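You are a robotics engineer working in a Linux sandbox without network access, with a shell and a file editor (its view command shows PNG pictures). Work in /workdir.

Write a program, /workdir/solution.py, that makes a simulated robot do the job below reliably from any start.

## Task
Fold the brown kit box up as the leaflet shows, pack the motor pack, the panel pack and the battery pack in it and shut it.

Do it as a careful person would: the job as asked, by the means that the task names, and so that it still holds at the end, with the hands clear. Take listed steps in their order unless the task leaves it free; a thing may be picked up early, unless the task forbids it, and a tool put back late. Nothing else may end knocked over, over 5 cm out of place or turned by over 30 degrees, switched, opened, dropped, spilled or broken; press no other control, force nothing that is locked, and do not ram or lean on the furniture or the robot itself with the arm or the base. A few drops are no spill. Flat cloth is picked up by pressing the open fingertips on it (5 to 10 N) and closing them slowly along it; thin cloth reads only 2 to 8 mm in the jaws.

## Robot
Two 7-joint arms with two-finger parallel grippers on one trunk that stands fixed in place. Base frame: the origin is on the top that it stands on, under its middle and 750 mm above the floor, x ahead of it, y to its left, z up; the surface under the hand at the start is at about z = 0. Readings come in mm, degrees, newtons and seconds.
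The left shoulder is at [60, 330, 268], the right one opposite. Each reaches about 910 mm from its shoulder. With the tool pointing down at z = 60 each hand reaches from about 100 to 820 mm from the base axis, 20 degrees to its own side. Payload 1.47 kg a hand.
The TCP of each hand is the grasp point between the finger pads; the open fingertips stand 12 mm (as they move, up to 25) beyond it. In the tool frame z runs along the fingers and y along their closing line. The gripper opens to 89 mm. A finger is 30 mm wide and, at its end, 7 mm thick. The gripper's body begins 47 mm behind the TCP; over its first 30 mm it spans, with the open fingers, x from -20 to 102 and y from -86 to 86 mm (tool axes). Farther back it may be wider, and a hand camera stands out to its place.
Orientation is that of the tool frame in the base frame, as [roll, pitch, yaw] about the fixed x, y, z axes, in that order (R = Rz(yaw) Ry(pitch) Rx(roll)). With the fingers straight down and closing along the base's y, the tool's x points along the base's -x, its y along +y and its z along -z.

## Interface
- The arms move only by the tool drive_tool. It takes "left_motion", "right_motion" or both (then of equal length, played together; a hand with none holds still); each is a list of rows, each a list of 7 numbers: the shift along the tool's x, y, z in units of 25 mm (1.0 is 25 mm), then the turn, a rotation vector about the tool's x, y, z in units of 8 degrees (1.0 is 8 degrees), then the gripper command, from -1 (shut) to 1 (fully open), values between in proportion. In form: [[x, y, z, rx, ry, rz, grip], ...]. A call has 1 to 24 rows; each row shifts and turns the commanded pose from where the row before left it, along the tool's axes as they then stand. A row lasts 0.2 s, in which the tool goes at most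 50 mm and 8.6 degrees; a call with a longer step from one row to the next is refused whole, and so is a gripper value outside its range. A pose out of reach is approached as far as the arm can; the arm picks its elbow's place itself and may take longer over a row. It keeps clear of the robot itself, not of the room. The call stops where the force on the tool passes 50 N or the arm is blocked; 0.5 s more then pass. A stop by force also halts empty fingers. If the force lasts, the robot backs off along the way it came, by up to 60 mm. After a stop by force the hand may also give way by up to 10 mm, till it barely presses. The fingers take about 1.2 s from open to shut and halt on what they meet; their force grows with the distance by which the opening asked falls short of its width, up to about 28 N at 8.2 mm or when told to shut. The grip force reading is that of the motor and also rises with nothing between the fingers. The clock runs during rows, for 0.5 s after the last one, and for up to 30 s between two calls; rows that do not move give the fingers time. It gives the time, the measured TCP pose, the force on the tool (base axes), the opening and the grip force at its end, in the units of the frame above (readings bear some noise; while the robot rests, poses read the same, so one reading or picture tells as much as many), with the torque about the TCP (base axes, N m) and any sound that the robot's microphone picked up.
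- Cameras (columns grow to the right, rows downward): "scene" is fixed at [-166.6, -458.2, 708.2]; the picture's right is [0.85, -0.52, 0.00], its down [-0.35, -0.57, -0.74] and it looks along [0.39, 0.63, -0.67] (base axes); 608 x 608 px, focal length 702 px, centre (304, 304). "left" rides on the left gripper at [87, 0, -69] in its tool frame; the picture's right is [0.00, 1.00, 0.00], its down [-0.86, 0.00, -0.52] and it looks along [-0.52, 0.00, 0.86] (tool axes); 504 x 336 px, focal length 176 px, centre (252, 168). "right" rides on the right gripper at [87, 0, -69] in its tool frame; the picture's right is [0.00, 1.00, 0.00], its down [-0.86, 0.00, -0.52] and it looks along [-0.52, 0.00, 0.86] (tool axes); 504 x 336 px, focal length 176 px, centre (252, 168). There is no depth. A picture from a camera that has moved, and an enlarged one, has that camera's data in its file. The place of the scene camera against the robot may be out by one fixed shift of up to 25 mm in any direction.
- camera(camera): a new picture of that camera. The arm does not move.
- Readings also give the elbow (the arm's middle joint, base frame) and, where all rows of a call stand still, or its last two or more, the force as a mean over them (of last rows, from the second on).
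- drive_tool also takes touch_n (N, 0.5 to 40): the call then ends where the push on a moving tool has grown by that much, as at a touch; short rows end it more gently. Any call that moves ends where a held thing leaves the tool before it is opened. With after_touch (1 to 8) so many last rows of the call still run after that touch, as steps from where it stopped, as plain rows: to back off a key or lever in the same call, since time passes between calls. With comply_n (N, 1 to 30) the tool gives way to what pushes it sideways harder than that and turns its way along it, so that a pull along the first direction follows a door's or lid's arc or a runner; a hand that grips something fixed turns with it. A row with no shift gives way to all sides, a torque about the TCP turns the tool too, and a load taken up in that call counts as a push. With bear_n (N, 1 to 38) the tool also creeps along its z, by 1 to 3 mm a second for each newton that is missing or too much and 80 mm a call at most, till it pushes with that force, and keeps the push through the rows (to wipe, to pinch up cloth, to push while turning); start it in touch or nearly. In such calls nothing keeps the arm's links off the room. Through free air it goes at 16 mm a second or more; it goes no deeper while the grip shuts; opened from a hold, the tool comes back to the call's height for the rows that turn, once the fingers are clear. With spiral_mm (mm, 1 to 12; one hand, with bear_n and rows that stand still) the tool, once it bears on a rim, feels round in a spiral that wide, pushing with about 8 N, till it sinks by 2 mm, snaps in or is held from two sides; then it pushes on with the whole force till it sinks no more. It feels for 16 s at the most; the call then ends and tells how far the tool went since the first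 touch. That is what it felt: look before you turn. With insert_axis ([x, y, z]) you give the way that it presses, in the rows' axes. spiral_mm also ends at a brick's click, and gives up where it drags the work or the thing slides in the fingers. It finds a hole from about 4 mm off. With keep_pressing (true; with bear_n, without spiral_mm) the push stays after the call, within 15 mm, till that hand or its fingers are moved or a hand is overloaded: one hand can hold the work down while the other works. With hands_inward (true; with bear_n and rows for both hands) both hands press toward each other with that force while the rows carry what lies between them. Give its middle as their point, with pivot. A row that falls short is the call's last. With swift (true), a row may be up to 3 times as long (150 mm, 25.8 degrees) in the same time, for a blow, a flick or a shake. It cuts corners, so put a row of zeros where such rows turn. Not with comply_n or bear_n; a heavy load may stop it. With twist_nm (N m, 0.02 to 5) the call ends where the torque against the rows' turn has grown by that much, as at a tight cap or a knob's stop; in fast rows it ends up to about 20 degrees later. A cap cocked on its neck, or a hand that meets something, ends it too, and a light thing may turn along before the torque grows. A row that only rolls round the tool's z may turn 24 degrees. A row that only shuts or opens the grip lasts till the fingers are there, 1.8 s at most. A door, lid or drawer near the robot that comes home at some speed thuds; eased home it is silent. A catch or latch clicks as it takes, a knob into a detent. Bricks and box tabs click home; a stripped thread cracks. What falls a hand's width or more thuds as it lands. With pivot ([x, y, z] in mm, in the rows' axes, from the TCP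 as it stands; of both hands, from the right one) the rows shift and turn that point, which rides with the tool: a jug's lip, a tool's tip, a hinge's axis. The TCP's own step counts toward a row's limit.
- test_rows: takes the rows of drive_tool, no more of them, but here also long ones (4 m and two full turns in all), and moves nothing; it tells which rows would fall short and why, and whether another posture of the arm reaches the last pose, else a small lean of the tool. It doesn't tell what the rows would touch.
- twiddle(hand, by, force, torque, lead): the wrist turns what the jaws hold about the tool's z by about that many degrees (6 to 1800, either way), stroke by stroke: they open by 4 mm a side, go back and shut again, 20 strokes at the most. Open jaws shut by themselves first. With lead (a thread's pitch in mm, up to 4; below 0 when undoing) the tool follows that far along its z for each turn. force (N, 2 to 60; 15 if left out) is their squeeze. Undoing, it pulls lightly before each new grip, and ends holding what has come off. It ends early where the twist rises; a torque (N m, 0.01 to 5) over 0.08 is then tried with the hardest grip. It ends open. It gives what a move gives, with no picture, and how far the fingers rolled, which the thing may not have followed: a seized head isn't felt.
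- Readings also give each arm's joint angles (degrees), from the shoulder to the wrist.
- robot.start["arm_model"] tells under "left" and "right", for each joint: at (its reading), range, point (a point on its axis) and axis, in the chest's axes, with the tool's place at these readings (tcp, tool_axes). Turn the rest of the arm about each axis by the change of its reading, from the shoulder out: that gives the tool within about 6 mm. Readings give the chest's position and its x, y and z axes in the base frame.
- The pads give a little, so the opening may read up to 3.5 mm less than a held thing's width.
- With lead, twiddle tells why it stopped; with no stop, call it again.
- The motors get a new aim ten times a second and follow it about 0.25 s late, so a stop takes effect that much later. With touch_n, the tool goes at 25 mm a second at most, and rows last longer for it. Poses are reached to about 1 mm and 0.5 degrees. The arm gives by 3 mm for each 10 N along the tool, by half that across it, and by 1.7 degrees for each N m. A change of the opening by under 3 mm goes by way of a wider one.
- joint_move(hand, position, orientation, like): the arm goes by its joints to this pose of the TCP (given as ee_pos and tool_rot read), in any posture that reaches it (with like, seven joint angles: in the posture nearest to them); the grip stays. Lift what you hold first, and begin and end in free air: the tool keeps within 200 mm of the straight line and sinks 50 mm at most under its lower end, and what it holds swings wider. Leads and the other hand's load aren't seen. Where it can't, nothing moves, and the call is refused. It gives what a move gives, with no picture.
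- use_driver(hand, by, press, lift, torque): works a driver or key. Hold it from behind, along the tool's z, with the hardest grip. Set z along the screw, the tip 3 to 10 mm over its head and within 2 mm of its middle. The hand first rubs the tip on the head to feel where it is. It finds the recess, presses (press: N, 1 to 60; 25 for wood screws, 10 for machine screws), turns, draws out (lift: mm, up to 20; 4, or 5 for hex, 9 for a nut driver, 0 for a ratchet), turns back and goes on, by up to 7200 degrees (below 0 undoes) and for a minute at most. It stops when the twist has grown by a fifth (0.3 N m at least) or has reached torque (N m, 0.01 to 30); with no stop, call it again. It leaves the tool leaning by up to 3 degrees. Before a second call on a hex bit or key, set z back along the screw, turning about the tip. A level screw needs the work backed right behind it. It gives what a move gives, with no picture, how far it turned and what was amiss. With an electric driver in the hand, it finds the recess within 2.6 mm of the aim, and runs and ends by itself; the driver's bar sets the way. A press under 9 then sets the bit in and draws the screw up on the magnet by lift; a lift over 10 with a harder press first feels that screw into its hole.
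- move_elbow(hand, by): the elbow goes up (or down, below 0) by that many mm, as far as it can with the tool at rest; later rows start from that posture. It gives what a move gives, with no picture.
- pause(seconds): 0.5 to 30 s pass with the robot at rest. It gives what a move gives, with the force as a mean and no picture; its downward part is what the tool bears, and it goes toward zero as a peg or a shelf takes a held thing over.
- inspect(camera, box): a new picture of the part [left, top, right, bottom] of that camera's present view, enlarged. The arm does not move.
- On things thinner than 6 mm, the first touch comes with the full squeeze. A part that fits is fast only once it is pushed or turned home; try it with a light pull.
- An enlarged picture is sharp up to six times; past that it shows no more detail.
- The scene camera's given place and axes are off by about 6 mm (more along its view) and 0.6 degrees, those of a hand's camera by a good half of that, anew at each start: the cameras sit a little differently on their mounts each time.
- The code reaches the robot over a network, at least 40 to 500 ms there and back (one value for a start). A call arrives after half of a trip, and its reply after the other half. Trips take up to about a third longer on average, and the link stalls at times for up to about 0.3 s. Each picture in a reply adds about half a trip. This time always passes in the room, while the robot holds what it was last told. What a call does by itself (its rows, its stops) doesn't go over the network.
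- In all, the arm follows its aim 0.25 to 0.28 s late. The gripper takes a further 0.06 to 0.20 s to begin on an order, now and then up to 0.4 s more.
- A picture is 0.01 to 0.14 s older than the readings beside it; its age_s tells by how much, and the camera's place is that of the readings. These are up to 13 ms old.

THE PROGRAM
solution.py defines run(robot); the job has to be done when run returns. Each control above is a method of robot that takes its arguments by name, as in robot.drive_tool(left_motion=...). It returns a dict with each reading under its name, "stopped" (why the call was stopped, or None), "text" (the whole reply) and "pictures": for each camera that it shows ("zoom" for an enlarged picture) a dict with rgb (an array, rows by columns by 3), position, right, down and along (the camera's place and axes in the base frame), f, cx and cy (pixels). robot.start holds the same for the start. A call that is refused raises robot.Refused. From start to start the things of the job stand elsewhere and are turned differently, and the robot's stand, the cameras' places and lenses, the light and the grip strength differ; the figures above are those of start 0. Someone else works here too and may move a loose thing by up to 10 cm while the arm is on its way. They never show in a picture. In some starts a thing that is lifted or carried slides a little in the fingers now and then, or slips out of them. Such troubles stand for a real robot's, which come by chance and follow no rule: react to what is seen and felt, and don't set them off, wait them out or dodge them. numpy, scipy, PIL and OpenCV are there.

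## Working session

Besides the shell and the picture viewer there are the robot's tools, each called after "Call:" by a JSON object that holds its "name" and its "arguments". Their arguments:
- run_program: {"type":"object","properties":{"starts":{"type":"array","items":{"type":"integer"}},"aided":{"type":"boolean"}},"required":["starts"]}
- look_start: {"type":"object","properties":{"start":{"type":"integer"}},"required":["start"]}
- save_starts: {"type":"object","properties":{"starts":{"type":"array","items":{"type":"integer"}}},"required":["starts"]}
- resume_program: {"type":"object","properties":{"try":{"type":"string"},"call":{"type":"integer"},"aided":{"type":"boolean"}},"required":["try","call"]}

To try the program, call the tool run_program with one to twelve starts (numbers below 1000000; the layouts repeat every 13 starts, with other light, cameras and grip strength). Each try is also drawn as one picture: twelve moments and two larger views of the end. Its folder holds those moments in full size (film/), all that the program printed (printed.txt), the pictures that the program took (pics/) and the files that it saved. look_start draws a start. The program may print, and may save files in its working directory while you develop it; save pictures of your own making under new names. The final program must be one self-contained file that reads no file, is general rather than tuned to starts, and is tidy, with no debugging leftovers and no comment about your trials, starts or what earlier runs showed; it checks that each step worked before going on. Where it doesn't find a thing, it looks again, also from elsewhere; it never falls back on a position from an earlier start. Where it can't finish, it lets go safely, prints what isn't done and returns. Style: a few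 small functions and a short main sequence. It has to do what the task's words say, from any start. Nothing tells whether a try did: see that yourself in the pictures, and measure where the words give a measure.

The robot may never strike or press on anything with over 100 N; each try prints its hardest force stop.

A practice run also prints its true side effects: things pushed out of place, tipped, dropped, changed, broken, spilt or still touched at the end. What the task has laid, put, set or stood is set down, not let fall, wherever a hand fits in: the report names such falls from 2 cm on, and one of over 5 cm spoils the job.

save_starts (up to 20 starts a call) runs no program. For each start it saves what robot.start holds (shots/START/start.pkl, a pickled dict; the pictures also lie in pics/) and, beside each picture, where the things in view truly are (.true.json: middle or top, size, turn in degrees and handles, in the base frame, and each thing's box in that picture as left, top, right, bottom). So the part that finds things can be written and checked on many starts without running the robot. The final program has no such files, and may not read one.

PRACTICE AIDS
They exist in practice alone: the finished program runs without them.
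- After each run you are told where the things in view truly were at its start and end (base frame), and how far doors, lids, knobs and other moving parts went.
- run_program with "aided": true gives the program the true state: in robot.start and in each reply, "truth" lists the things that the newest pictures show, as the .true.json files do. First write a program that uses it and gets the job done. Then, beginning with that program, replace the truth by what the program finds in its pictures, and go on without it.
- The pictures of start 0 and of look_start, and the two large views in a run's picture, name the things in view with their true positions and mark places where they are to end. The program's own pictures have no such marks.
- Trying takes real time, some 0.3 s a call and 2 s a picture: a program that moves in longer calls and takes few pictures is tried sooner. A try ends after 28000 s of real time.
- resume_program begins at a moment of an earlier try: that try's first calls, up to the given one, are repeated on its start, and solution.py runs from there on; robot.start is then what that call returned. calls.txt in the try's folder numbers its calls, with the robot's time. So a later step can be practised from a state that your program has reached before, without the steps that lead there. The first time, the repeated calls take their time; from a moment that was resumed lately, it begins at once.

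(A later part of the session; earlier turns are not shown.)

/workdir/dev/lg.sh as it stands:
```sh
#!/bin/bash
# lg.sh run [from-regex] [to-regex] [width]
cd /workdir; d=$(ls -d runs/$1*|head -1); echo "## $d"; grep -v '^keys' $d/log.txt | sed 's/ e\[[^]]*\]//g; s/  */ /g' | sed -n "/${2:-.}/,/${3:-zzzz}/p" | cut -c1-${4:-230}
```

```bash
cd /workdir; dev/lg.sh 057_start0 'pack_box done' 'AGAIN|TROUBLE' 260; dev/lg.sh 057_start7 'pack_box done' 'AGAIN|TROUBLE' 260; ls runs/055*; grep -n -A22 '^behind' runs/055*/log.txt | tail -24 | sed 's/ e\[[^]]*\]//g; s/  */ /g' | cut -c1-240
```

```text
## runs/057_start0
==== pack_box done, calls 413
state 737s bw=23 fbe=93 ffe=90 fs=90 fwg=97 flap=63 fw=89 iw=91 lid=14 nbe=91 nfe=90 ns=89 nwg=93 wt=88 box[0 0 2] 0
bring [-1.9 5. 0. ] -1.0
hold 748s F[-55.8 -75.9 74.3] F[-2 -2 11] o0 j[ 65 -23 19 174 43 14 42] box[0 0 2] 0
behind 752s N[ 52.5 205.7 97.7] F[-1 0 0] o80 j[ 62 -50 -46 170 -32 64 50] box[0 0 2] 0
upright 757s N[ 49.4 32.8 163.2] F[ 1 1 -1] o80 F[-55.6 -76. 74.3] F[-2 -1 13] o0 lid=31 box[0 0 2] 0
over 759s N[ 49.7 -23.1 151. ] F[0 1 0] o80 j[ 89 -22 -30 151 -11 42 69] F[-55.6 -76. 74.3] F[-2 -2 12] o0 j[ 65 -23 19 174 43 14 42] lid=35 box[0 0 2] 0
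F gone 762s N[ 50. -22.9 151.5] F[0 0 1] o80 bw=91 box[1 0 2] 0
astride 764s N[ 49.9 -21.2 143.5] F[0 0 1] o55 flap=67 lid=46 box[ 1 -3 2] -2
143 70 766s N[ 50.2 -28. 135.2] F[-1 -1 2] o51 flap=80 lid=51 box[ 1 -3 2] -1
147 85 767s N[ 49.7 -33.6 126. ] F[1 1 1] o46 flap=87 lid=56 box[0 0 2] 0
153 100 768s N[ 50.3 -40.8 114.7] F[ 0 -2 1] o42 lid=63 box[0 4 2] 1
159 114 770s N[ 51. -45.3 101.5] F[ 1 -1 1] o35 lid=71 box[-1 12 2] 1
163 114 772s N[ 50.1 -48.1 96.8] F[0 0 1] o36 flap=80 box[-1 13 2] 1
 ! 433 left hand out of reach, approached as far as the arm can: row 1 (row 1: the arm would meet the other arm; short by 4.0 mm and 2.0 degrees)
167 114 773s N[ 50.1 -48.1 96.8] F[0 0 1] o36 box[-1 13 2] 1
 ! 434 left hand out of reach, approached as far as the arm can: row 1 (row 1: the arm would meet the other arm; short by 4.0 mm and 0.0 degrees)
released 774s N[ 50.2 -48.2 95.8] F[ 0 -1 0] o41 flap=77 box[-1 13 2] 1
home 776s N[ 50.4 -51.3 77.4] F[-2 4 9] o58 j[ 93 -3 -32 150 2 28 60] flap=7 lid=88 box[-1 12 2] 0
AGAIN shut_lid
state 788s bw=49 fbe=89 ffe=90 fs=90 fwg=97 flap=35 fw=89 iw=91 lid=45 nbe=88 nfe=90 ns=89 nwg=93 wt=88 box[0 0 2] 0
bring [-3. -6. 0.] 0.0
hold 799s F[-55.1 -76.2 74. ] F[ 2 -1 10] o0 j[ 60 -21 25 172 45 14 43] box[0 0 2] 0
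behind 802s N[ 51.4 205. 97.3] F[-1 0 -1] o80 j[ 64 -55 -52 169 -38 68 51] box[0 0 2] 0
upright 807s N[ 50.5 33.1 164.2] F[ 0 -1 0] o80 F[-55.2 -76.4 74. ] F[ 2 -1 10] o0 flap=39 lid=58 box[0 0 2] 0
over 809s N[ 50.2 -21.3 152.6] F[-1 4 5] o81 j[ 95 -26 -38 152 -18 45 72] F[-55.3 -76.5 74. ] F[ 1 -2 10] o0 j[ 60 -21 25 172 45 14 43] flap=45 nbe=96 box[0 0 2] 0
F gone 813s N[ 50.3 -21.6 150.8] F[ 0 -1 1] o80 bw=72 fbe=94 nwg=90 box[0 0 2] 0
astride 816s N[ 49.4 -21.5 143.4] F[ 0 -1 2] o54 bw=81 nwg=94 box[0 0 2] 0
143 70 817s N[ 48.8 -26.9 136.3] F[1 1 2] o51 flap=59 lid=62 box[ 0 -1 2] 0
147 85 818s N[ 49.7 -34.6 128.9] F[ 0 -2 2] o47 flap=74 box[ 1 -2 2] 0
153 100 819s N[ 49.6 -40.8 114.3] F[ 0 -1 0] o42 bw=85 fbe=89 flap=61 lid=72 box[-1 10 2] 1
159 114 820s N[ 50.3 -45.5 102.4] F[0 0 1] o36 flap=58 lid=77 box[-2 17 2] 3
163 114 822s N[ 49.8 -47.8 92.4] F[-1 -1 0] o36 lid=81 box[-2 20 2] 3
 ! 461 left hand out of reach, approached as far as the arm can: row 1 (row 1: the arm would meet the other arm; short by 3.0 mm and 1.0 degrees)
167 114 822s N[ 49.6 -48. 91.5] F[ 0 0 -1] o36 box[-2 20 2] 3
released 826s N[ 50.2 -49.5 95.9] F[-1 1 1] o56 bw=90 flap=44 box[-2 21 2] 3
home 828s N[ 50.4 -51.8 77.5] F[-2 4 12] o57 j[124 -9 -66 151 -11 29 68] flap=3 lid=88 box[-2 21 2] 3
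AGAIN shut_lid
state 839s bw=90 fbe=89 ffe=90 fs=90 fwg=95 flap=33 fw=89 iw=91 lid=48 nbe=96 nfe=90 ns=91 nwg=93 wt=88 box[0 0 2] 0
bring [ -2.4 -26.9 0. ] -3.0
pinched 850s N[95.3 21.5 45.8] F[-2 3 21] o3 j[128 -70 -87 152 -78 74 12] bw=18 fwg=92 lid=78 box[-1 0 2] 0
carried 852s N[95.9 23.3 45.8] F[-1 9 19] o3 j[136 -69 -88 148 -77 74 12] nbe=90 box[-1 3 2] 0
bring [ 2. -3. 0.] 0.0
hold 874s F[-54.5 -75.1 74.2] F[-1 -2 12] o0 j[ 58 -22 29 172 49 15 40] bw=29 lid=47 box[1 1 2] 0
behind 877s N[ 52.8 205.7 96.7] F[0 1 0] o80 j[ 77 -72 -63 168 -51 82 64] bw=35 flap=38 lid=51 box[1 1 2] 0
upright 882s N[ 49.6 32.9 165.9] F[0 1 1] o81 F[-54.6 -76. 73.5] F[-1 -2 9] o0 fbe=93 flap=48 lid=62 box[1 1 2] 0
over 884s N[ 55.1 -19.6 156.9] F[ 9 16 18] o86 j[120 -40 -60 149 -39 55 88] F[-55.2 -79.3 73.6] F[-5 -9 14] o0 j[ 58 -23 29 172 49 15 41] fbe=98 fwg=89 flap=42 box[ 5 -5 2] -4 t1
F gone 887s N[ 49.8 -22.1 149.3] F[1 0 0] o80 bw=62 box[ 0 -19 2] -6
astride 890s N[ 52.7 -25.1 154.2] F[ 0 0 22] o66 bw=56 fbe=93 flap=35 lid=65 box[ 3 -45 1] -4
143 70 892s N[ 52.1 -29.6 149.3] F[ 0 7 30] o63 fbe=99 flap=50 box[ 3 -46 1] -4
147 85 894s N[ 51.6 -35.4 142.6] F[ 1 9 38] o59 fbe=104 flap=56 box[ 2 -48 1] -4
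 ! 496 stopped in row 3 (left hand): the force on the tool passed its limit at 52 N (the readings are from after the stop)
TROUBLE shut_lid stopped in row 3 (left hand): the force on the tool passed its limit at 52 N (the readings are from after the stop); the commanded pose is now the measured one
at 895s N[ 51.5 -36.3 139.2] F[-1 3 4] o50 j[150 -21 -82 133 -27 63 79] F[ 116.6 -245.1 243.6] F[0 1 0] o89 j[ 22 -50 3 154 2 76 23] fbe=95 fwg=86 flap=53 box[ 1 -62 2] -4
reset 907s N[ 73.8 311.9 342.3] F[ 0 -1 0] o89 j[ 54 -60 -27 135 -24 101 35] flap=42 lid=48 box[ -1 -111 2] -2
AGAIN shut_lid
state 911s bw=40 fbe=93 ffe=90 fs=89 fwg=86 flap=42 fw=89 iw=92 lid=48 nbe=92 nfe=90 ns=91 nwg=93 wt=87 box[0 0 2] 0
FAILED shut_lid did not work
at 911s N[ 60.4 425.1 342.4] F[0 0 0] o89 j[ 54 -60 -27 135 -24 101 35] F[ -6.8 149.2 231.4] F[-1 0 -1] o89 j[ 59 -22 11 144 15 42 -31] box[0 0 2] 0
## runs/057_start7
==== pack_box done, calls 429
state 669s bw=33 fbe=93 ffe=90 fs=90 fwg=91 flap=66 fw=89 iw=96 nbe=91 nfe=90 ns=89 nwg=93 wt=83 box[0 0 2] -0
bring [-1. 1. 0.] 0.0
hold 679s F[-55.2 -76.1 74.2] F[ 0 -2 12] o0 j[ 64 -22 21 173 43 13 44] box[0 0 2] -0
behind 682s N[ 52.7 204.5 96.1] F[1 0 1] o80 j[ 63 -51 -49 170 -34 65 50] box[0 0 2] -0
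upright 687s N[ 48.7 32.8 165. ] F[0 2 1] o80 F[-55.3 -76.1 74.2] F[ 0 -1 11] o0 lid=6 box[1 0 2] -0
over 688s N[ 51.1 -21.9 151.2] F[0 1 0] o80 j[ 92 -24 -34 152 -14 43 69] F[-55.3 -76.1 74.2] F[ 0 -1 10] o0 j[ 64 -22 21 173 43 13 44] lid=34 box[1 0 2] -0
F gone 692s N[ 51. -21.7 151.3] F[0 1 2] o80 bw=91 box[ 1 -1 2] -0
astride 693s N[ 49.5 -22.1 143. ] F[-1 0 2] o55 lid=47 box[ 0 -4 2] -2
143 70 694s N[ 49.5 -28.3 136.3] F[-1 0 2] o51 flap=78 lid=51 box[ 0 -3 2] -2
147 85 696s N[ 50.6 -33. 126.2] F[1 0 1] o46 flap=88 lid=56 box[0 1 2] -0
153 100 697s N[ 49.8 -40.4 114.5] F[1 0 1] o42 lid=63 box[-1 4 2] 1
 ! 446 stopped in row 3 (right hand): the held thing left the tool
159 114 699s N[ 50.2 -45.2 102.2] F[1 0 1] o36 lid=70 box[ 0 11 2] -0
163 114 700s N[ 49.9 -47.7 96.4] F[0 0 5] o36 flap=85 box[-1 12 2] -0
 ! 449 right hand out of reach, approached as far as the arm can: row 1 (row 1: the arm would meet the other arm; short by 4.0 mm and 2.0 degrees)
167 114 701s N[ 49.9 -47.7 96.3] F[ 0 -1 4] o36 box[-1 12 2] -0
released 703s N[ 50. -44. 105.8] F[1 0 0] o58 flap=66 lid=74 box[-1 12 2] -0
home 705s N[ 50. -52.4 78.3] F[-3 4 12] o58 j[ 93 -3 -32 150 2 28 60] flap=10 lid=88 box[-1 11 2] -1
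AGAIN shut_lid
state 717s bw=50 fbe=90 ffe=90 fs=90 fwg=91 flap=41 fw=89 iw=97 lid=46 nbe=88 nfe=90 ns=89 nwg=93 wt=82 box[0 0 2] -0
bring [-1.8 -9. 0. ] -1.0
hold 727s F[-54.8 -76.3 74.4] F[-1 -2 10] o0 j[ 59 -20 27 171 47 14 42] box[0 0 2] -0
behind 730s N[ 52. 204.2 97.9] F[0 0 1] o80 j[ 66 -55 -53 168 -39 69 50] box[0 0 2] -0
upright 736s N[ 49.2 33.5 162.9] F[-1 0 2] o80 F[-55. -76.6 74.2] F[-1 -1 11] o0 lid=58 box[0 0 2] -0
over 737s N[ 49.6 -20.1 151.1] F[-1 3 8] o82 j[ 97 -28 -40 153 -20 45 72] F[-55. -76.6 74.2] F[ 0 -1 12] o0 j[ 59 -20 27 171 47 13 42] flap=50 box[0 0 2] -0
F gone 741s N[ 49.5 -20.4 148.7] F[1 0 1] o80 bw=73 fbe=94 nwg=89 box[0 0 2] -0
astride 742s N[ 49.7 -20.4 141.7] F[ 1 -1 2] o55 bw=80 flap=56 box[ 1 -6 2] -1
143 70 743s N[ 49.5 -26.1 135. ] F[0 0 2] o52 flap=72 lid=61 nwg=96 box[ 0 -6 2] -1
147 85 744s N[ 49.3 -32.6 126.1] F[ 0 -2 2] o47 bw=83 flap=85 box[ 0 -4 2] -1
153 100 746s N[ 50.1 -39. 112.5] F[ 0 -1 1] o41 fbe=89 flap=66 lid=73 box[-2 10 2] 2
159 114 747s N[ 49.5 -44.9 102. ] F[0 0 1] o36 lid=77 nwg=93 box[-3 15 2] 3
163 114 748s N[ 49.9 -49. 93.4] F[ 0 -1 1] o36 flap=62 lid=80 box[-3 16 2] 3
 ! 478 right hand out of reach, approached as far as the arm can: row 2 (row 2: the arm would meet the other arm; short by 4.0 mm and 2.0 degrees)
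167 114 749s N[ 50.5 -48.9 90. ] F[0 0 1] o36 box[-3 18 2] 3
released 751s N[ 50.1 -49.6 96.2] F[0 0 1] o56 flap=50 box[-3 18 2] 3
home 753s N[ 51.2 -52.3 76.9] F[ 0 4 13] o58 j[104 -6 -44 152 -3 28 61] bw=90 flap=9 lid=88 box[-2 15 2] 3
AGAIN shut_lid
state 764s bw=90 fbe=90 ffe=90 fs=90 fwg=89 flap=38 fw=90 iw=97 lid=48 nbe=90 nfe=90 ns=92 nwg=92 wt=82 box[0 0 2] -0
bring [ -1.8 -22. 0. ] 2.0
pinched 775s N[95.2 26.1 38.4] F[-1 0 6] o3 j[129 -54 -89 152 -71 60 8] bw=9 flap=42 lid=87 box[-2 2 2] -0
carried 776s N[96. 26.5 38.5] F[0 1 3] o3 j[136 -54 -92 148 -70 60 8] box[-1 3 2] -0
bring [ 1. -3. 0.] 0.0
hold 798s F[-54.2 -77. 73.9] F[ 0 -1 11] o0 j[ 57 -22 29 172 50 15 39] bw=22 lid=47 box[1 1 2] -0
behind 801s N[ 51.7 205.3 97.6] F[0 0 0] o80 j[ 71 -62 -58 169 -44 74 58] bw=9 flap=85 lid=42 box[1 1 2] -0
upright 806s N[ 49.7 32.2 162.6] F[0 0 0] o80 F[-54.2 -77. 73.8] F[ 0 -1 11] o0 flap=69 lid=66 box[1 1 2] -0
over 808s N[ 58. -16.8 162.7] F[14 24 27] o88 j[107 -31 -49 149 -27 51 78] F[-55.3 -82. 73.6] F[ -5 -14 21] o0 j[ 56 -24 30 172 49 17 41] box[ 6 -9 3] -6 t1
F gone 811s N[ 50.3 -20.9 151.4] F[1 2 2] o80 bw=51 fbe=100 box[ -2 -30 2] -9
astride 813s N[ 49.9 -21.7 144.2] F[0 0 1] o56 bw=30 fbe=94 flap=105 box[ -16 -100 2] -11
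143 70 814s N[ 49.4 -27.1 136. ] F[-1 0 2] o51 bw=24 flap=112 lid=72 box[ -16 -104 2] -10
 ! 513 stopped in row 2 (right hand): the held thing left the tool
 ! 514 stopped in row 1 (right hand): the held thing left the tool
147 85 818s N[ 50.2 -33.8 127. ] F[0 0 2] o47 bw=19 flap=115 lid=79 box[ -15 -108 2] -10
 ! 516 stopped in row 3 (right hand): the held thing left the tool
153 100 821s N[ 49.8 -40.7 115. ] F[-1 0 2] o42 bw=13 flap=121 lid=88 box[ -16 -111 2] -10
159 114 822s N[ 50.4 -44.3 102.7] F[0 2 6] o38 flap=133 lid=93 nbe=93 box[ -15 -115 2] -10
163 114 823s N[ 51.2 -47.8 97.8] F[-2 6 13] o38 flap=120 box[ -13 -120 2] -10
167 114 824s N[ 52.2 -49.2 96.1] F[-5 14 38] o41 fbe=100 flap=115 nbe=99 box[ -13 -123 1] -10
released 826s N[ 49.5 -48.9 96. ] F[0 1 2] o56 bw=5 fbe=94 flap=85 lid=84 nbe=92 box[ -22 -136 2] -11
 ! 522 stopped in row 6 (right hand): the force on the tool passed its limit at 58 N (the readings are from after the stop)
TROUBLE shut_lid stopped in row 6 (right hand): the force on the tool passed its limit at 58 N (the readings are from after the stop); the commanded pose is now the measured one
at 828s N[ 51.1 -57.7 90.4] F[-1 1 5] o56 j[128 2 -62 142 6 34 52] F[ 129.2 -228.9 241.9] F[-1 0 0] o88 j[ 21 -50 3 154 2 76 22] bw=0 lid=92 box[ -19 -141 2] -11
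AGAIN shut_lid
state 843s bw=20 fbe=93 ffe=90 fs=89 fwg=88 flap=71 fw=90 iw=98 lid=51 nbe=92 nfe=91 ns=92 nwg=93 wt=82 box[0 0 2] -0
FAILED shut_lid did not work
at 843s N[ -6.7 472.8 342.4] F[-1 0 0] o89 j[ 81 -74 -33 132 -35 114 55] F[-22.3 189.1 232.1] F[0 0 0] o88 j[ 58 -22 11 144 16 43 -31] box[0 0 2] -0
runs/055_start0:
calls.txt
film
film.png
log.txt
pics
printed.txt
solution.py

runs/055_start1:
calls.txt
film
film.png
log.txt
pics
printed.txt
solution.py

runs/055_start11:
calls.txt
film
film.png
log.txt
pics
printed.txt
solution.py

runs/055_start2:
calls.txt
film
film.png
log.txt
pics
printed.txt
solution.py

runs/055_start3:
calls.txt
film
film.png
log.txt
pics
printed.txt
solution.py

runs/055_start5:
calls.txt
film
film.png
log.txt
pics
printed.txt
solution.py

runs/055_start7:
calls.txt
film
film.png
log.txt
pics
printed.txt
solution.py

runs/055_start8:
calls.txt
film
film.png
log.txt
pics
printed.txt
solution.py

runs/055_start9:
calls.txt
film
film.png
log.txt
pics
printed.txt
solution.py
runs/055_start9/log.txt-128-N parked 414s N[106.1 268.9 255.1] F[-1.5 0.2 0.1] o80 j[ 61 -68 -35 150 -32 92 44] fw=89 iw=92 fbe=92 ffe=90 flw=97 fs=90 lf=78 nfe=90 wt=87 box[0 1 2] -0 t0
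runs/055_start9/log.txt-129-==== back_wall done, calls 202
runs/055_start9/log.txt-130-panel pack lean 22 r 153.4731246831184
runs/055_start9/log.txt-131-pinched 422s F[ -51.1 -227.7 37.7] F[ 0.3 -0.3 0.3] o51 j[ 84 -21 -14 173 -18 50 -9] fw=89 iw=92 fbe=92 ffe=90 flw=97 fs=90 lf=78 nfe=90 wt=87 box[0 0 2] -0 t0
runs/055_start9/log.txt-132-over 427s F[49.1 -2.9 41.7] F[-0.2 -0.5 0.8] o51 j[ 75 16 -18 131 31 51 33] bw=34 fw=89 iw=92 fbe=92 ffe=90 flw=97 fs=90 lf=78 nfe=90 wt=87 box[0 0 2] -0 t0
runs/055_start9/log.txt-133-down 428s F[48.8 -4.7 32.8] F[ 0.9 -1.2 1.1] o51 bw=34 fw=89 iw=92 fbe=92 ffe=90 flw=97 fs=90 lf=78 nfe=90 wt=87 box[0 0 2] -0 t0
runs/055_start9/log.txt-134-panel pack [42. -4. 12.] 180.0 0
runs/055_start9/log.txt-135-motor pack lean 10 r 203.21663317750347
runs/055_start9/log.txt-136-pinched 436s F[ 27.1 -230.4 44.6] F[0.1 0.4 0.3] o39 j[ 70 -27 -28 174 -28 42 -18] fw=89 iw=92 fbe=92 ffe=90 flw=97 fs=90 lf=78 nfe=90 wt=87 box[0 0 2] -0 t0
runs/055_start9/log.txt-137-over 441s F[-35.2 -23.8 50.8] F[-0.2 -0. -1.2] o39 j[ 73 1 -1 150 17 34 58] bw=34 fw=89 iw=92 fbe=92 ffe=90 flw=97 fs=90 lf=78 nfe=90 wt=87 box[0 0 2] -0 t0
runs/055_start9/log.txt-138-down 443s F[-35.8 -23.2 39.9] F[0.4 0.2 1.3] o39 bw=34 fw=89 iw=92 fbe=92 ffe=90 flw=97 fs=90 lf=78 nfe=90 wt=87 box[0 1 2] -0 t0
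runs/055_start9/log.txt-139-motor pack [-38. -23. 17.] 180.0 0
runs/055_start9/log.txt-140-battery pack lean 26 r 133.0939517784336
runs/055_start9/log.txt-141-pinched 451s F[-126.2 -226.8 43.8] F[-0.7 -0.5 1.1] o33 j[ 90 -20 -2 171 2 55 3] bw=34 fw=89 iw=92 fbe=92 ffe=90 flw=97 lf=78 nfe=90 wt=87 box[0 1 2] -0 t0
runs/055_start9/log.txt-142-over 456s F[-30.7 29. 42.7] F[-0.4 -0.6 -0.7] o33 j[ 76 16 -10 132 36 50 39] bw=34 fw=89 iw=92 fbe=92 ffe=90 flw=97 fs=90 lf=78 nfe=90 wt=87 box[0 1 2] -0 t0
runs/055_start9/log.txt-143-down 458s F[-29. 26.7 38.9] F[ 1.1 -0.9 1.3] o33 bw=34 fw=89 iw=92 fbe=92 ffe=90 flw=97 fs=90 lf=78 nfe=90 wt=87 box[0 1 2] -0 t0
runs/055_start9/log.txt-144-battery pack [-39. 27. 13.] -180.0 0
--
runs/055_start9/log.txt:147:behind 468s N[ 52.2 204.9 97.9] F[ 0.1 0.3 -0.2] o80 j[ 63 -52 -48 170 -34 66 50] bw=34 fw=90 iw=92 fbe=92 ffe=90 flw=97 fs=90 lf=78 nfe=91 wt=87 box[1 0 2] -0 t0
runs/055_start9/log.txt-148-upright 474s N[ 50.6 33.7 164.2] F[0.8 0.3 0.7] o80 F[-45.2 -77.6 73.2] F[-1. -3. 11.1] o0 bw=85 fw=90 iw=92 fbe=92 ffe=90 flw=97 fs=90 lid=7 lf=82 nfe=91 wt=87 box[1 1 2] -0 t0
runs/055_start9/log.txt-149-over 476s N[ 49.8 -22.3 150.3] F[0.7 1. 0.7] o80 j[ 91 -23 -32 152 -13 42 69] F[-45.2 -77.6 73.2] F[-0.7 -2.6 11.6] o0 j[ 93 -24 -16 180 26 -3 51] bw=91 fw=90 iw=92 fbe=92 ffe=90 flw=97 fs=90 lid=35 lf=82 nfe=91 
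runs/055_start9/log.txt-150- ! 225 left hand out of reach, approached as far as the arm can: row 1 (row 1: the arm would meet the robot's body; short by 13.0 mm and 0.0 degrees)
runs/055_start9/log.txt-151-FAILED a pose was out of reach
runs/055_start9/log.txt-152-at 476s N[ 49.8 -22.3 150.5] F[0.1 1.4 0.8] o81 j[ 91 -23 -32 152 -13 42 69] F[-45.4 -79.7 73.1] F[-0.3 -0.3 2.7] o0 j[ 92 -24 -15 181 26 -2 51] bw=91 fw=89 iw=92 fbe=92 ffe=90 flw=97 fs=90 lid=34 lf=82 nfe=90 wt
```

```bash
cd /workdir; ls runs/057_start0; ls runs/057_start0/pics | wc -l; du -sh runs; df -h /workdir | tail -1
```

```text
calls.txt
film
film.png
log.txt
looks.jsonl
pics
printed.txt
solution.py
202
417M	runs
/dev/vda        252G  1.8G   80G   3% /
```

```bash
cd /workdir; dev/lg.sh 057_start12 '.' 'zzz' 200 | grep -v '^keys' | cut -c1-200 | head -60
```

```text
## runs/057_start12
reset 16s F[107.1 205.1 231. ] F[0 0 0] o89 j[ 64 -26 14 146 14 42 -22] box[0 0 2] 0
bring [114.1 287.3 0. ] -20.0
hold 25s F[54.5 21.7 29.5] F[ 0 -1 13] o0 j[ 59 -15 16 170 -6 35 -31] box[1 0 2] 0
 ! 17 stopped in row 5 (right hand): the force on the tool passed its limit at 50 N (the readings are from after the stop)
TROUBLE drag_blank stopped in row 5 (right hand): the force on the tool passed its limit at 50 N (the readings are from after the stop); the commanded pose is now the measured one
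at 26s N[347.9 397.8 342. ] F[ 0 -1 0] o89 j[ 54 -60 -27 135 -24 101 35] F[62.2 40.4 30. ] F[0 0 2] o0 j[ 59 -11 17 166 -7 35 -29] box[ 7 14 2] 1
bring [110.2 270.5 0. ] -21.0
hold 43s F[48. 3.6 29.6] F[-2 -2 13] o0 j[ 58 -15 16 170 -6 34 -32] box[0 0 2] 0
dragged 48s F[119.5 178.7 29.4] F[-3 -6 18] o0 box[ 62 129 2] 7
bring [ 64.2 133.5 0. ] -28.0
hold 61s F[-14.2 -44. 29.7] F[ 1 -1 12] o0 j[ 56 -2 25 157 -11 35 -26] box[0 0 2] 0
 ! 40 stopped in row 4 (right hand): the force on the tool passed its limit at 50 N (the readings are from after the stop)
TROUBLE drag_blank stopped in row 4 (right hand): the force on the tool passed its limit at 50 N (the readings are from after the stop); the commanded pose is now the measured one
at 62s N[311.1 210.4 342. ] F[-1 0 0] o89 j[ 54 -60 -27 135 -24 101 35] F[-10.3 -35.2 30. ] F[-1 1 2] o0 j[ 56 0 26 155 -12 36 -25] box[4 7 2] 0
bring [ 61.8 126.8 0. ] -28.0
hold 81s F[-12.6 -44.2 29.5] F[-1 0 11] o0 j[ 54 -1 28 156 -12 35 -26] box[0 0 2] 0
dragged 86s F[ 59.6 100.7 29.6] F[-2 -5 9] o0 box[51 91 2] 1
bring [11.8 35.8 0. ] -29.0
hold 101s F[ -8.6 -44.4 29.8] F[-2 0 11] o0 j[ 55 17 28 133 -23 45 -18] box[0 1 2] 0
dragged 103s F[ 7. -3.1 29.7] F[-2 -5 11] o0 box[11 27 2] 0
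bring [0.4 8.9 0. ] -29.0
==== survey done, calls 91
state 136s box[0 0 2] 0
bring [0.4 8.9 0. ] -29.0
hold 153s N[-75.1 5. 27.6] F[-5 2 24] o0 j[ 49 -22 57 169 26 37 -101] box[ 0 -1 2] 0
table 157s F[134.5 -9.5 25.3] F[ 0 -1 4] o45 j[ 66 34 5 105 0 45 -49] box[ 0 -1 2] 0
lean 161s F[121.7 -11.9 28.4] F[14 -1 -1] o48 j[ 67 32 5 109 0 43 -48] fs=4 box[ 0 -2 2] 0
 high 0.0 off 1.4 more 12.6
first 163s F[111.4 -13. 53.7] F[12 -2 4] o47 fs=37 box[-1 -3 2] 0
 off 3.1
released 164s F[124.6 -8.9 27. ] F[1 0 0] o45 fs=11 box[-1 -3 2] 0
folded 170s F[60. -9.8 51.1] F[ 7 -3 13] o25 j[ 66 27 8 111 8 52 -50] fbe=-20 ffe=-20 fs=145 box[-1 -3 1] 0
left 173s F[ 92.5 -10. 133.9] F[0 0 0] o39 fbe=-9 ffe=-9 fs=75 box[-1 -3 2] 0
beside 179s F[111.8 -95. 37.9] F[ 2 -1 0] o0 j[ 60 23 4 120 4 44 -58] ffe=11 fs=84 box[1 0 2] 0
ear in 183s F[ 76.8 -50.7 37.6] F[0 1 1] o0 j[ 63 23 8 120 3 43 -51] ffe=151 fs=70 box[1 0 2] 0
ear out 185s F[ 74.4 -103.9 91.4] F[-1 1 -1] o0 ffe=78 fs=66 box[1 0 2] 0
 ! 118 right hand out of reach, approached as far as the arm can: row 3 (row 3: the arm would meet the robot's body; short by 9.0 mm and 0.0 degrees)
TROUBLE far_side a pose was out of reach
at 189s N[-74.5 7.8 27.6] F[-4 -1 24] o0 j[ 49 -22 57 169 25 36 -101] F[136.3 106.8 38.7] F[0 0 0] o0 j[ 72 49 7 75 1 61 -42] box[1 0 2] 0
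 ! 126 left hand out of reach, approached as far as the arm can: row 2 (row 2: the arm would meet the other arm; short by 5.0 mm and 2.0 degrees)
 ! 127 stopped (left hand): the arm was blocked (arm near the other arm)
reset 204s N[-52.9 15.1 360.5] F[-1 0 0] o88 j[ 51 -50 25 129 11 106 -77] fbe=-6 box[-2 -1 2] 0
 ! 129 right hand out of reach, approached as far as the arm can: row 5 (row 5: the arm would meet the other arm; short by 6.0 mm and 1.0 degrees)
reset 212s F[-18.2 -68.8 231.6] F[0 0 0] o89 j[ 65 -26 13 146 14 42 -21] box[-2 -1 2] 0
AGAIN far_side
state 212s fbe=-6 ffe=78 fs=68 box[0 0 2] 0
bring [ 2.8 13.3 0. ] -29.0
 ! 133 right hand out of reach, approached as far as the arm can: row 2 (row 2: the arm would meet the other arm; short by 18.0 mm and 5.0 degrees)
TROUBLE carry a pose was out of reach
at 215s N[-51.3 16.7 360.1] F[ 0 0 -1] o88 j[ 51 -50 25 129 11 106 -77] F[-14.7 -65.8 231.5] F[0 0 0] o60 j[ 65 -25 13 146 14 42 -22] box[0 0 2] 0
 ! 135 left hand out of reach, approached as far as the arm can: row 1 (row 1: the arm would meet the other arm; short by 19.0 mm and 8.0 degrees)
FAILED a pose was out of reach
at 217s N[-51.3 16.7 360.1] F[0 0 0] o88 j[ 51 -50 25 129 11 106 -77] F[-14.7 -65.8 231.4] F[ 0 -1 0] o60 j[ 65 -25 13 146 14 42 -22] box[0 0 2] 0
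```

```bash
cd /workdir; for s in 6 0; do grep -B5 -A3 TROUBLE runs/057_start$s/log.txt | sed 's/ e\[[^]]*\]//g; s/  */ /g' | cut -c1-230 | head -$([ $s = 6 ] && echo 20 || echo 9); done; grep -A8 '^astride' runs/055_start3/log.txt | tail -12 | sed 's/ e\[[^]]*\]//g; s/  */ /g' | cut -c1-200; tail -4 runs/055_start3/log.txt | cut -c1-250
```

```text
ear out 165s F[ 76. -103.7 93.7] F[0 0 0] o0 ffe=77 box[1 0 2] -0
beside 169s F[111. 97.9 38.3] F[ 2 1 -1] o0 j[ 73 43 3 87 6 54 -34] fbe=14 fs=83 box[1 0 2] -0
 ! 102 left hand out of reach, approached as far as the arm can: row 3 (row 3: the arm would meet the robot's body; short by 5.0 mm and 0.0 degrees)
ear in 171s F[ 98.7 112. 38.1] F[ 1 0 -1] o0 j[ 74 44 4 85 6 55 -32] fbe=24 fs=86 box[1 0 2] -0
 ! 103 left hand out of reach, approached as far as the arm can: row 2 (row 2: the arm would meet the robot's body; short by 20.0 mm and 0.0 degrees)
TROUBLE far_side a pose was out of reach
at 172s N[-73.3 -15.9 27.6] F[-3 -1 20] o0 j[ 50 -22 56 169 26 37 -101] F[76.2 74.4 39.1] F[0 0 1] o0 j[ 74 36 4 98 6 50 -33] fbe=114 fs=82 box[1 0 2] -0
 ! 111 right hand out of reach, approached as far as the arm can: row 2 (row 2: the arm would meet the other arm; short by 3.0 mm and 1.0 degrees)
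reset 190s N[224.7 129.8 342. ] F[ 0 0 -1] o89 j[ 54 -60 -28 135 -24 101 35] fbe=59 fs=74 box[ -8 -20 2] -5
--
pinched 422s N[94.4 26.1 39. ] F[0 1 1] o3 j[ 81 -22 -57 168 -38 31 -25] box[-2 0 2] -0
carried 425s N[95. 25.8 39. ] F[0 0 4] o3 j[110 -5 -64 157 -11 26 -34] box[-2 0 2] -0
bring [2. 0. 0.] 0.0
hold 449s F[-50. -26.8 28.2] F[ 1 0 13] o0 j[ 82 4 -3 154 4 17 -15] box[0 1 2] -0
 ! 259 stopped in row 21 (right hand): the force on the tool passed its limit at 50 N (the readings are from after the stop)
TROUBLE back_ears stopped in row 21 (right hand): the force on the tool passed its limit at 50 N (the readings are from after the stop); the commanded pose is now the measured one
at 454s N[ 87.4 105. 67.1] F[0 0 0] o44 j[ 92 -37 -62 165 -48 46 -17] F[-50.1 -27. 28.6] F[0 0 1] o0 j[ 82 4 -3 154 4 17 -15] box[0 1 2] -1
AGAIN back_ears
state 473s fbe=59 ffe=90 fs=92 fw=89 iw=92 nbe=-14 nfe=90 ns=90 wt=87 box[0 0 2] -0
--
==== near_wing done, calls 255
state 464s fbe=93 ffe=90 fs=90 fw=89 iw=91 nbe=91 nfe=90 ns=90 nwg=94 wt=88 box[0 0 7] 0 t3
bring [0. 3. 0.] 0.0
hold 478s F[-56.3 187.1 27.7] F[-5 -2 22] o0 j[ 72 24 12 123 -17 33 -83] box[0 1 7] 0 t3
 ! 265 stopped in row 23 (left hand): the force on the tool passed its limit at 50 N (the readings are from after the stop)
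TROUBLE far_wing stopped in row 23 (left hand): the force on the tool passed its limit at 50 N (the readings are from after the stop); the commanded pose is now the measured one
at 484s N[120.9 188.8 43.4] F[0 0 0] o45 j[110 -57 -86 156 -65 63 -10] F[-55.7 186.8 28.3] F[0 0 3] o0 j[ 72 24 12 123 -17 33 -83] box[1 1 7] 0 t3
AGAIN far_wing
state 504s fbe=93 ffe=90 fs=90 fw=89 iw=91 nbe=91 nfe=90 ns=90 nwg=94 wt=88 box[0 0 7] 0 t3
squeezed 193s N[ 55.9 -66.9 34.3] F[ 0.1 -0.8 -0.3] o9 F[-70.7 -69.5 69. ] F[ 0. 0.5 -0.8] o62 fw=90 iw=109 nbe=-12 nfe=90 ns=89 fbe=80 ffe=90 fs=88 wt=71 box[0 1 4] 1 t0
loose 194s N[ 55.1 -67.8 33. ] F[-0.1 0.8 -0.4] o11 F[-70.6 -69.4 69.1] F[-0.5 0. -0.5] o62 fw=90 iw=106 nbe=-12 nfe=90 ns=89 fbe=80 ffe=90 fs=88 wt=73 box[1 0 2] 0 t0
--
astride 464s N[ 50.7 -22.1 144.1] F[ 1.1 -0.4 2.2] o54 bw=90 fw=89 iw=91 nlw=93 lid=46 lf=71 fbe=91 ffe=90 flw=94 fs=90 wt=88 box[ 1 -5 2] -3 t0
143 70 466s N[ 49.3 -27.4 137. ] F[ 0.3 -0.4 1.1] o52 bw=90 fw=89 iw=91 nlw=93 lid=49 lf=84 fbe=91 ffe=90 flw=94 fs=90 wt=88 box[ 0 -5 2] -3 t0
147 85 467s N[ 50.7 -33.8 126.8] F[ 2.7 -0.3 1.8] o47 bw=91 fw=89 iw=91 nlw=93 lid=55 lf=89 fbe=91 ffe=90 flw=94 fs=90 wt=88 box[ 1 -1 2] -1 t0
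 ! 225 stopped in row 3 (left hand): the held thing left the tool; the commanded pose is now the measured one
153 100 470s N[ 50.5 -40.2 115.5] F[-0.5 -0.2 0.6] o42 bw=90 fw=89 iw=91 nfe=90 lid=62 lf=93 fbe=91 ffe=90 flw=94 fs=90 wt=88 box[0 2 2] 0 t0
 ! 227 stopped in row 3 (left hand): the held thing left the tool; the commanded pose is now the measured one
159 114 473s N[ 50.3 -45.4 101.1] F[-0.6 -1.4 0.9] o36 bw=90 fw=89 iw=91 nfe=90 lid=70 lf=99 fbe=91 ffe=90 flw=94 fs=90 wt=88 box[-1 6 2] 0 t0
163 114 474s N[ 49.5 -48.2 93.9] F[-0.9 -1. 0.7] o36 bw=90 fw=89 iw=91 nfe=90 lid=73 lf=97 fbe=91 ffe=90 flw=94 fs=90 wt=88 box[-2 7 2] 0 t0
167 114 475s N[ 50.1 -51.2 86. ] F[-0. -0.4 1.1] o36 bw=90 fw=89 iw=91 nfe=90 lid=77 lf=97 fbe=91 ffe=90 flw=94 fs=90 wt=88 box[-1 7 2] 0 t0
home 479s  N[ 50.2 -51.8  71.5] e[0.2 0.  0.9] F[ 1.6 -0.3  3.9] o56 j[ 94  -2 -32 150   4  25  60] bw=88 fw=89 iw=91 nfe=90 lid=95 lf=85 fbe=90 ffe=90 flw=94 fs=90 wt=88 box[0 4 2] -1 t0
clear 482s  N[ 48.8 -50.9 170.1] e[0. 0. 0.] F[-0.6 -0.1  0.5] o56 bw=88 fw=89 iw=91 nfe=90 lid=95 lf=85 fbe=89 ffe=90 flw=94 fs=90 wt=88 box[0 4 2] -1 t0
later 493s  N[ 48.6 -51.1 169.9] e[-0.2 -0.2 -0.2] F[-0.3  0.   0.4] o56 bw=88 fw=89 iw=91 nfe=90 lid=95 lf=85 fbe=89 ffe=90 flw=94 fs=90 wt=88 box[0 4 2] -1 t0
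==== shut_lid done, calls 236
```

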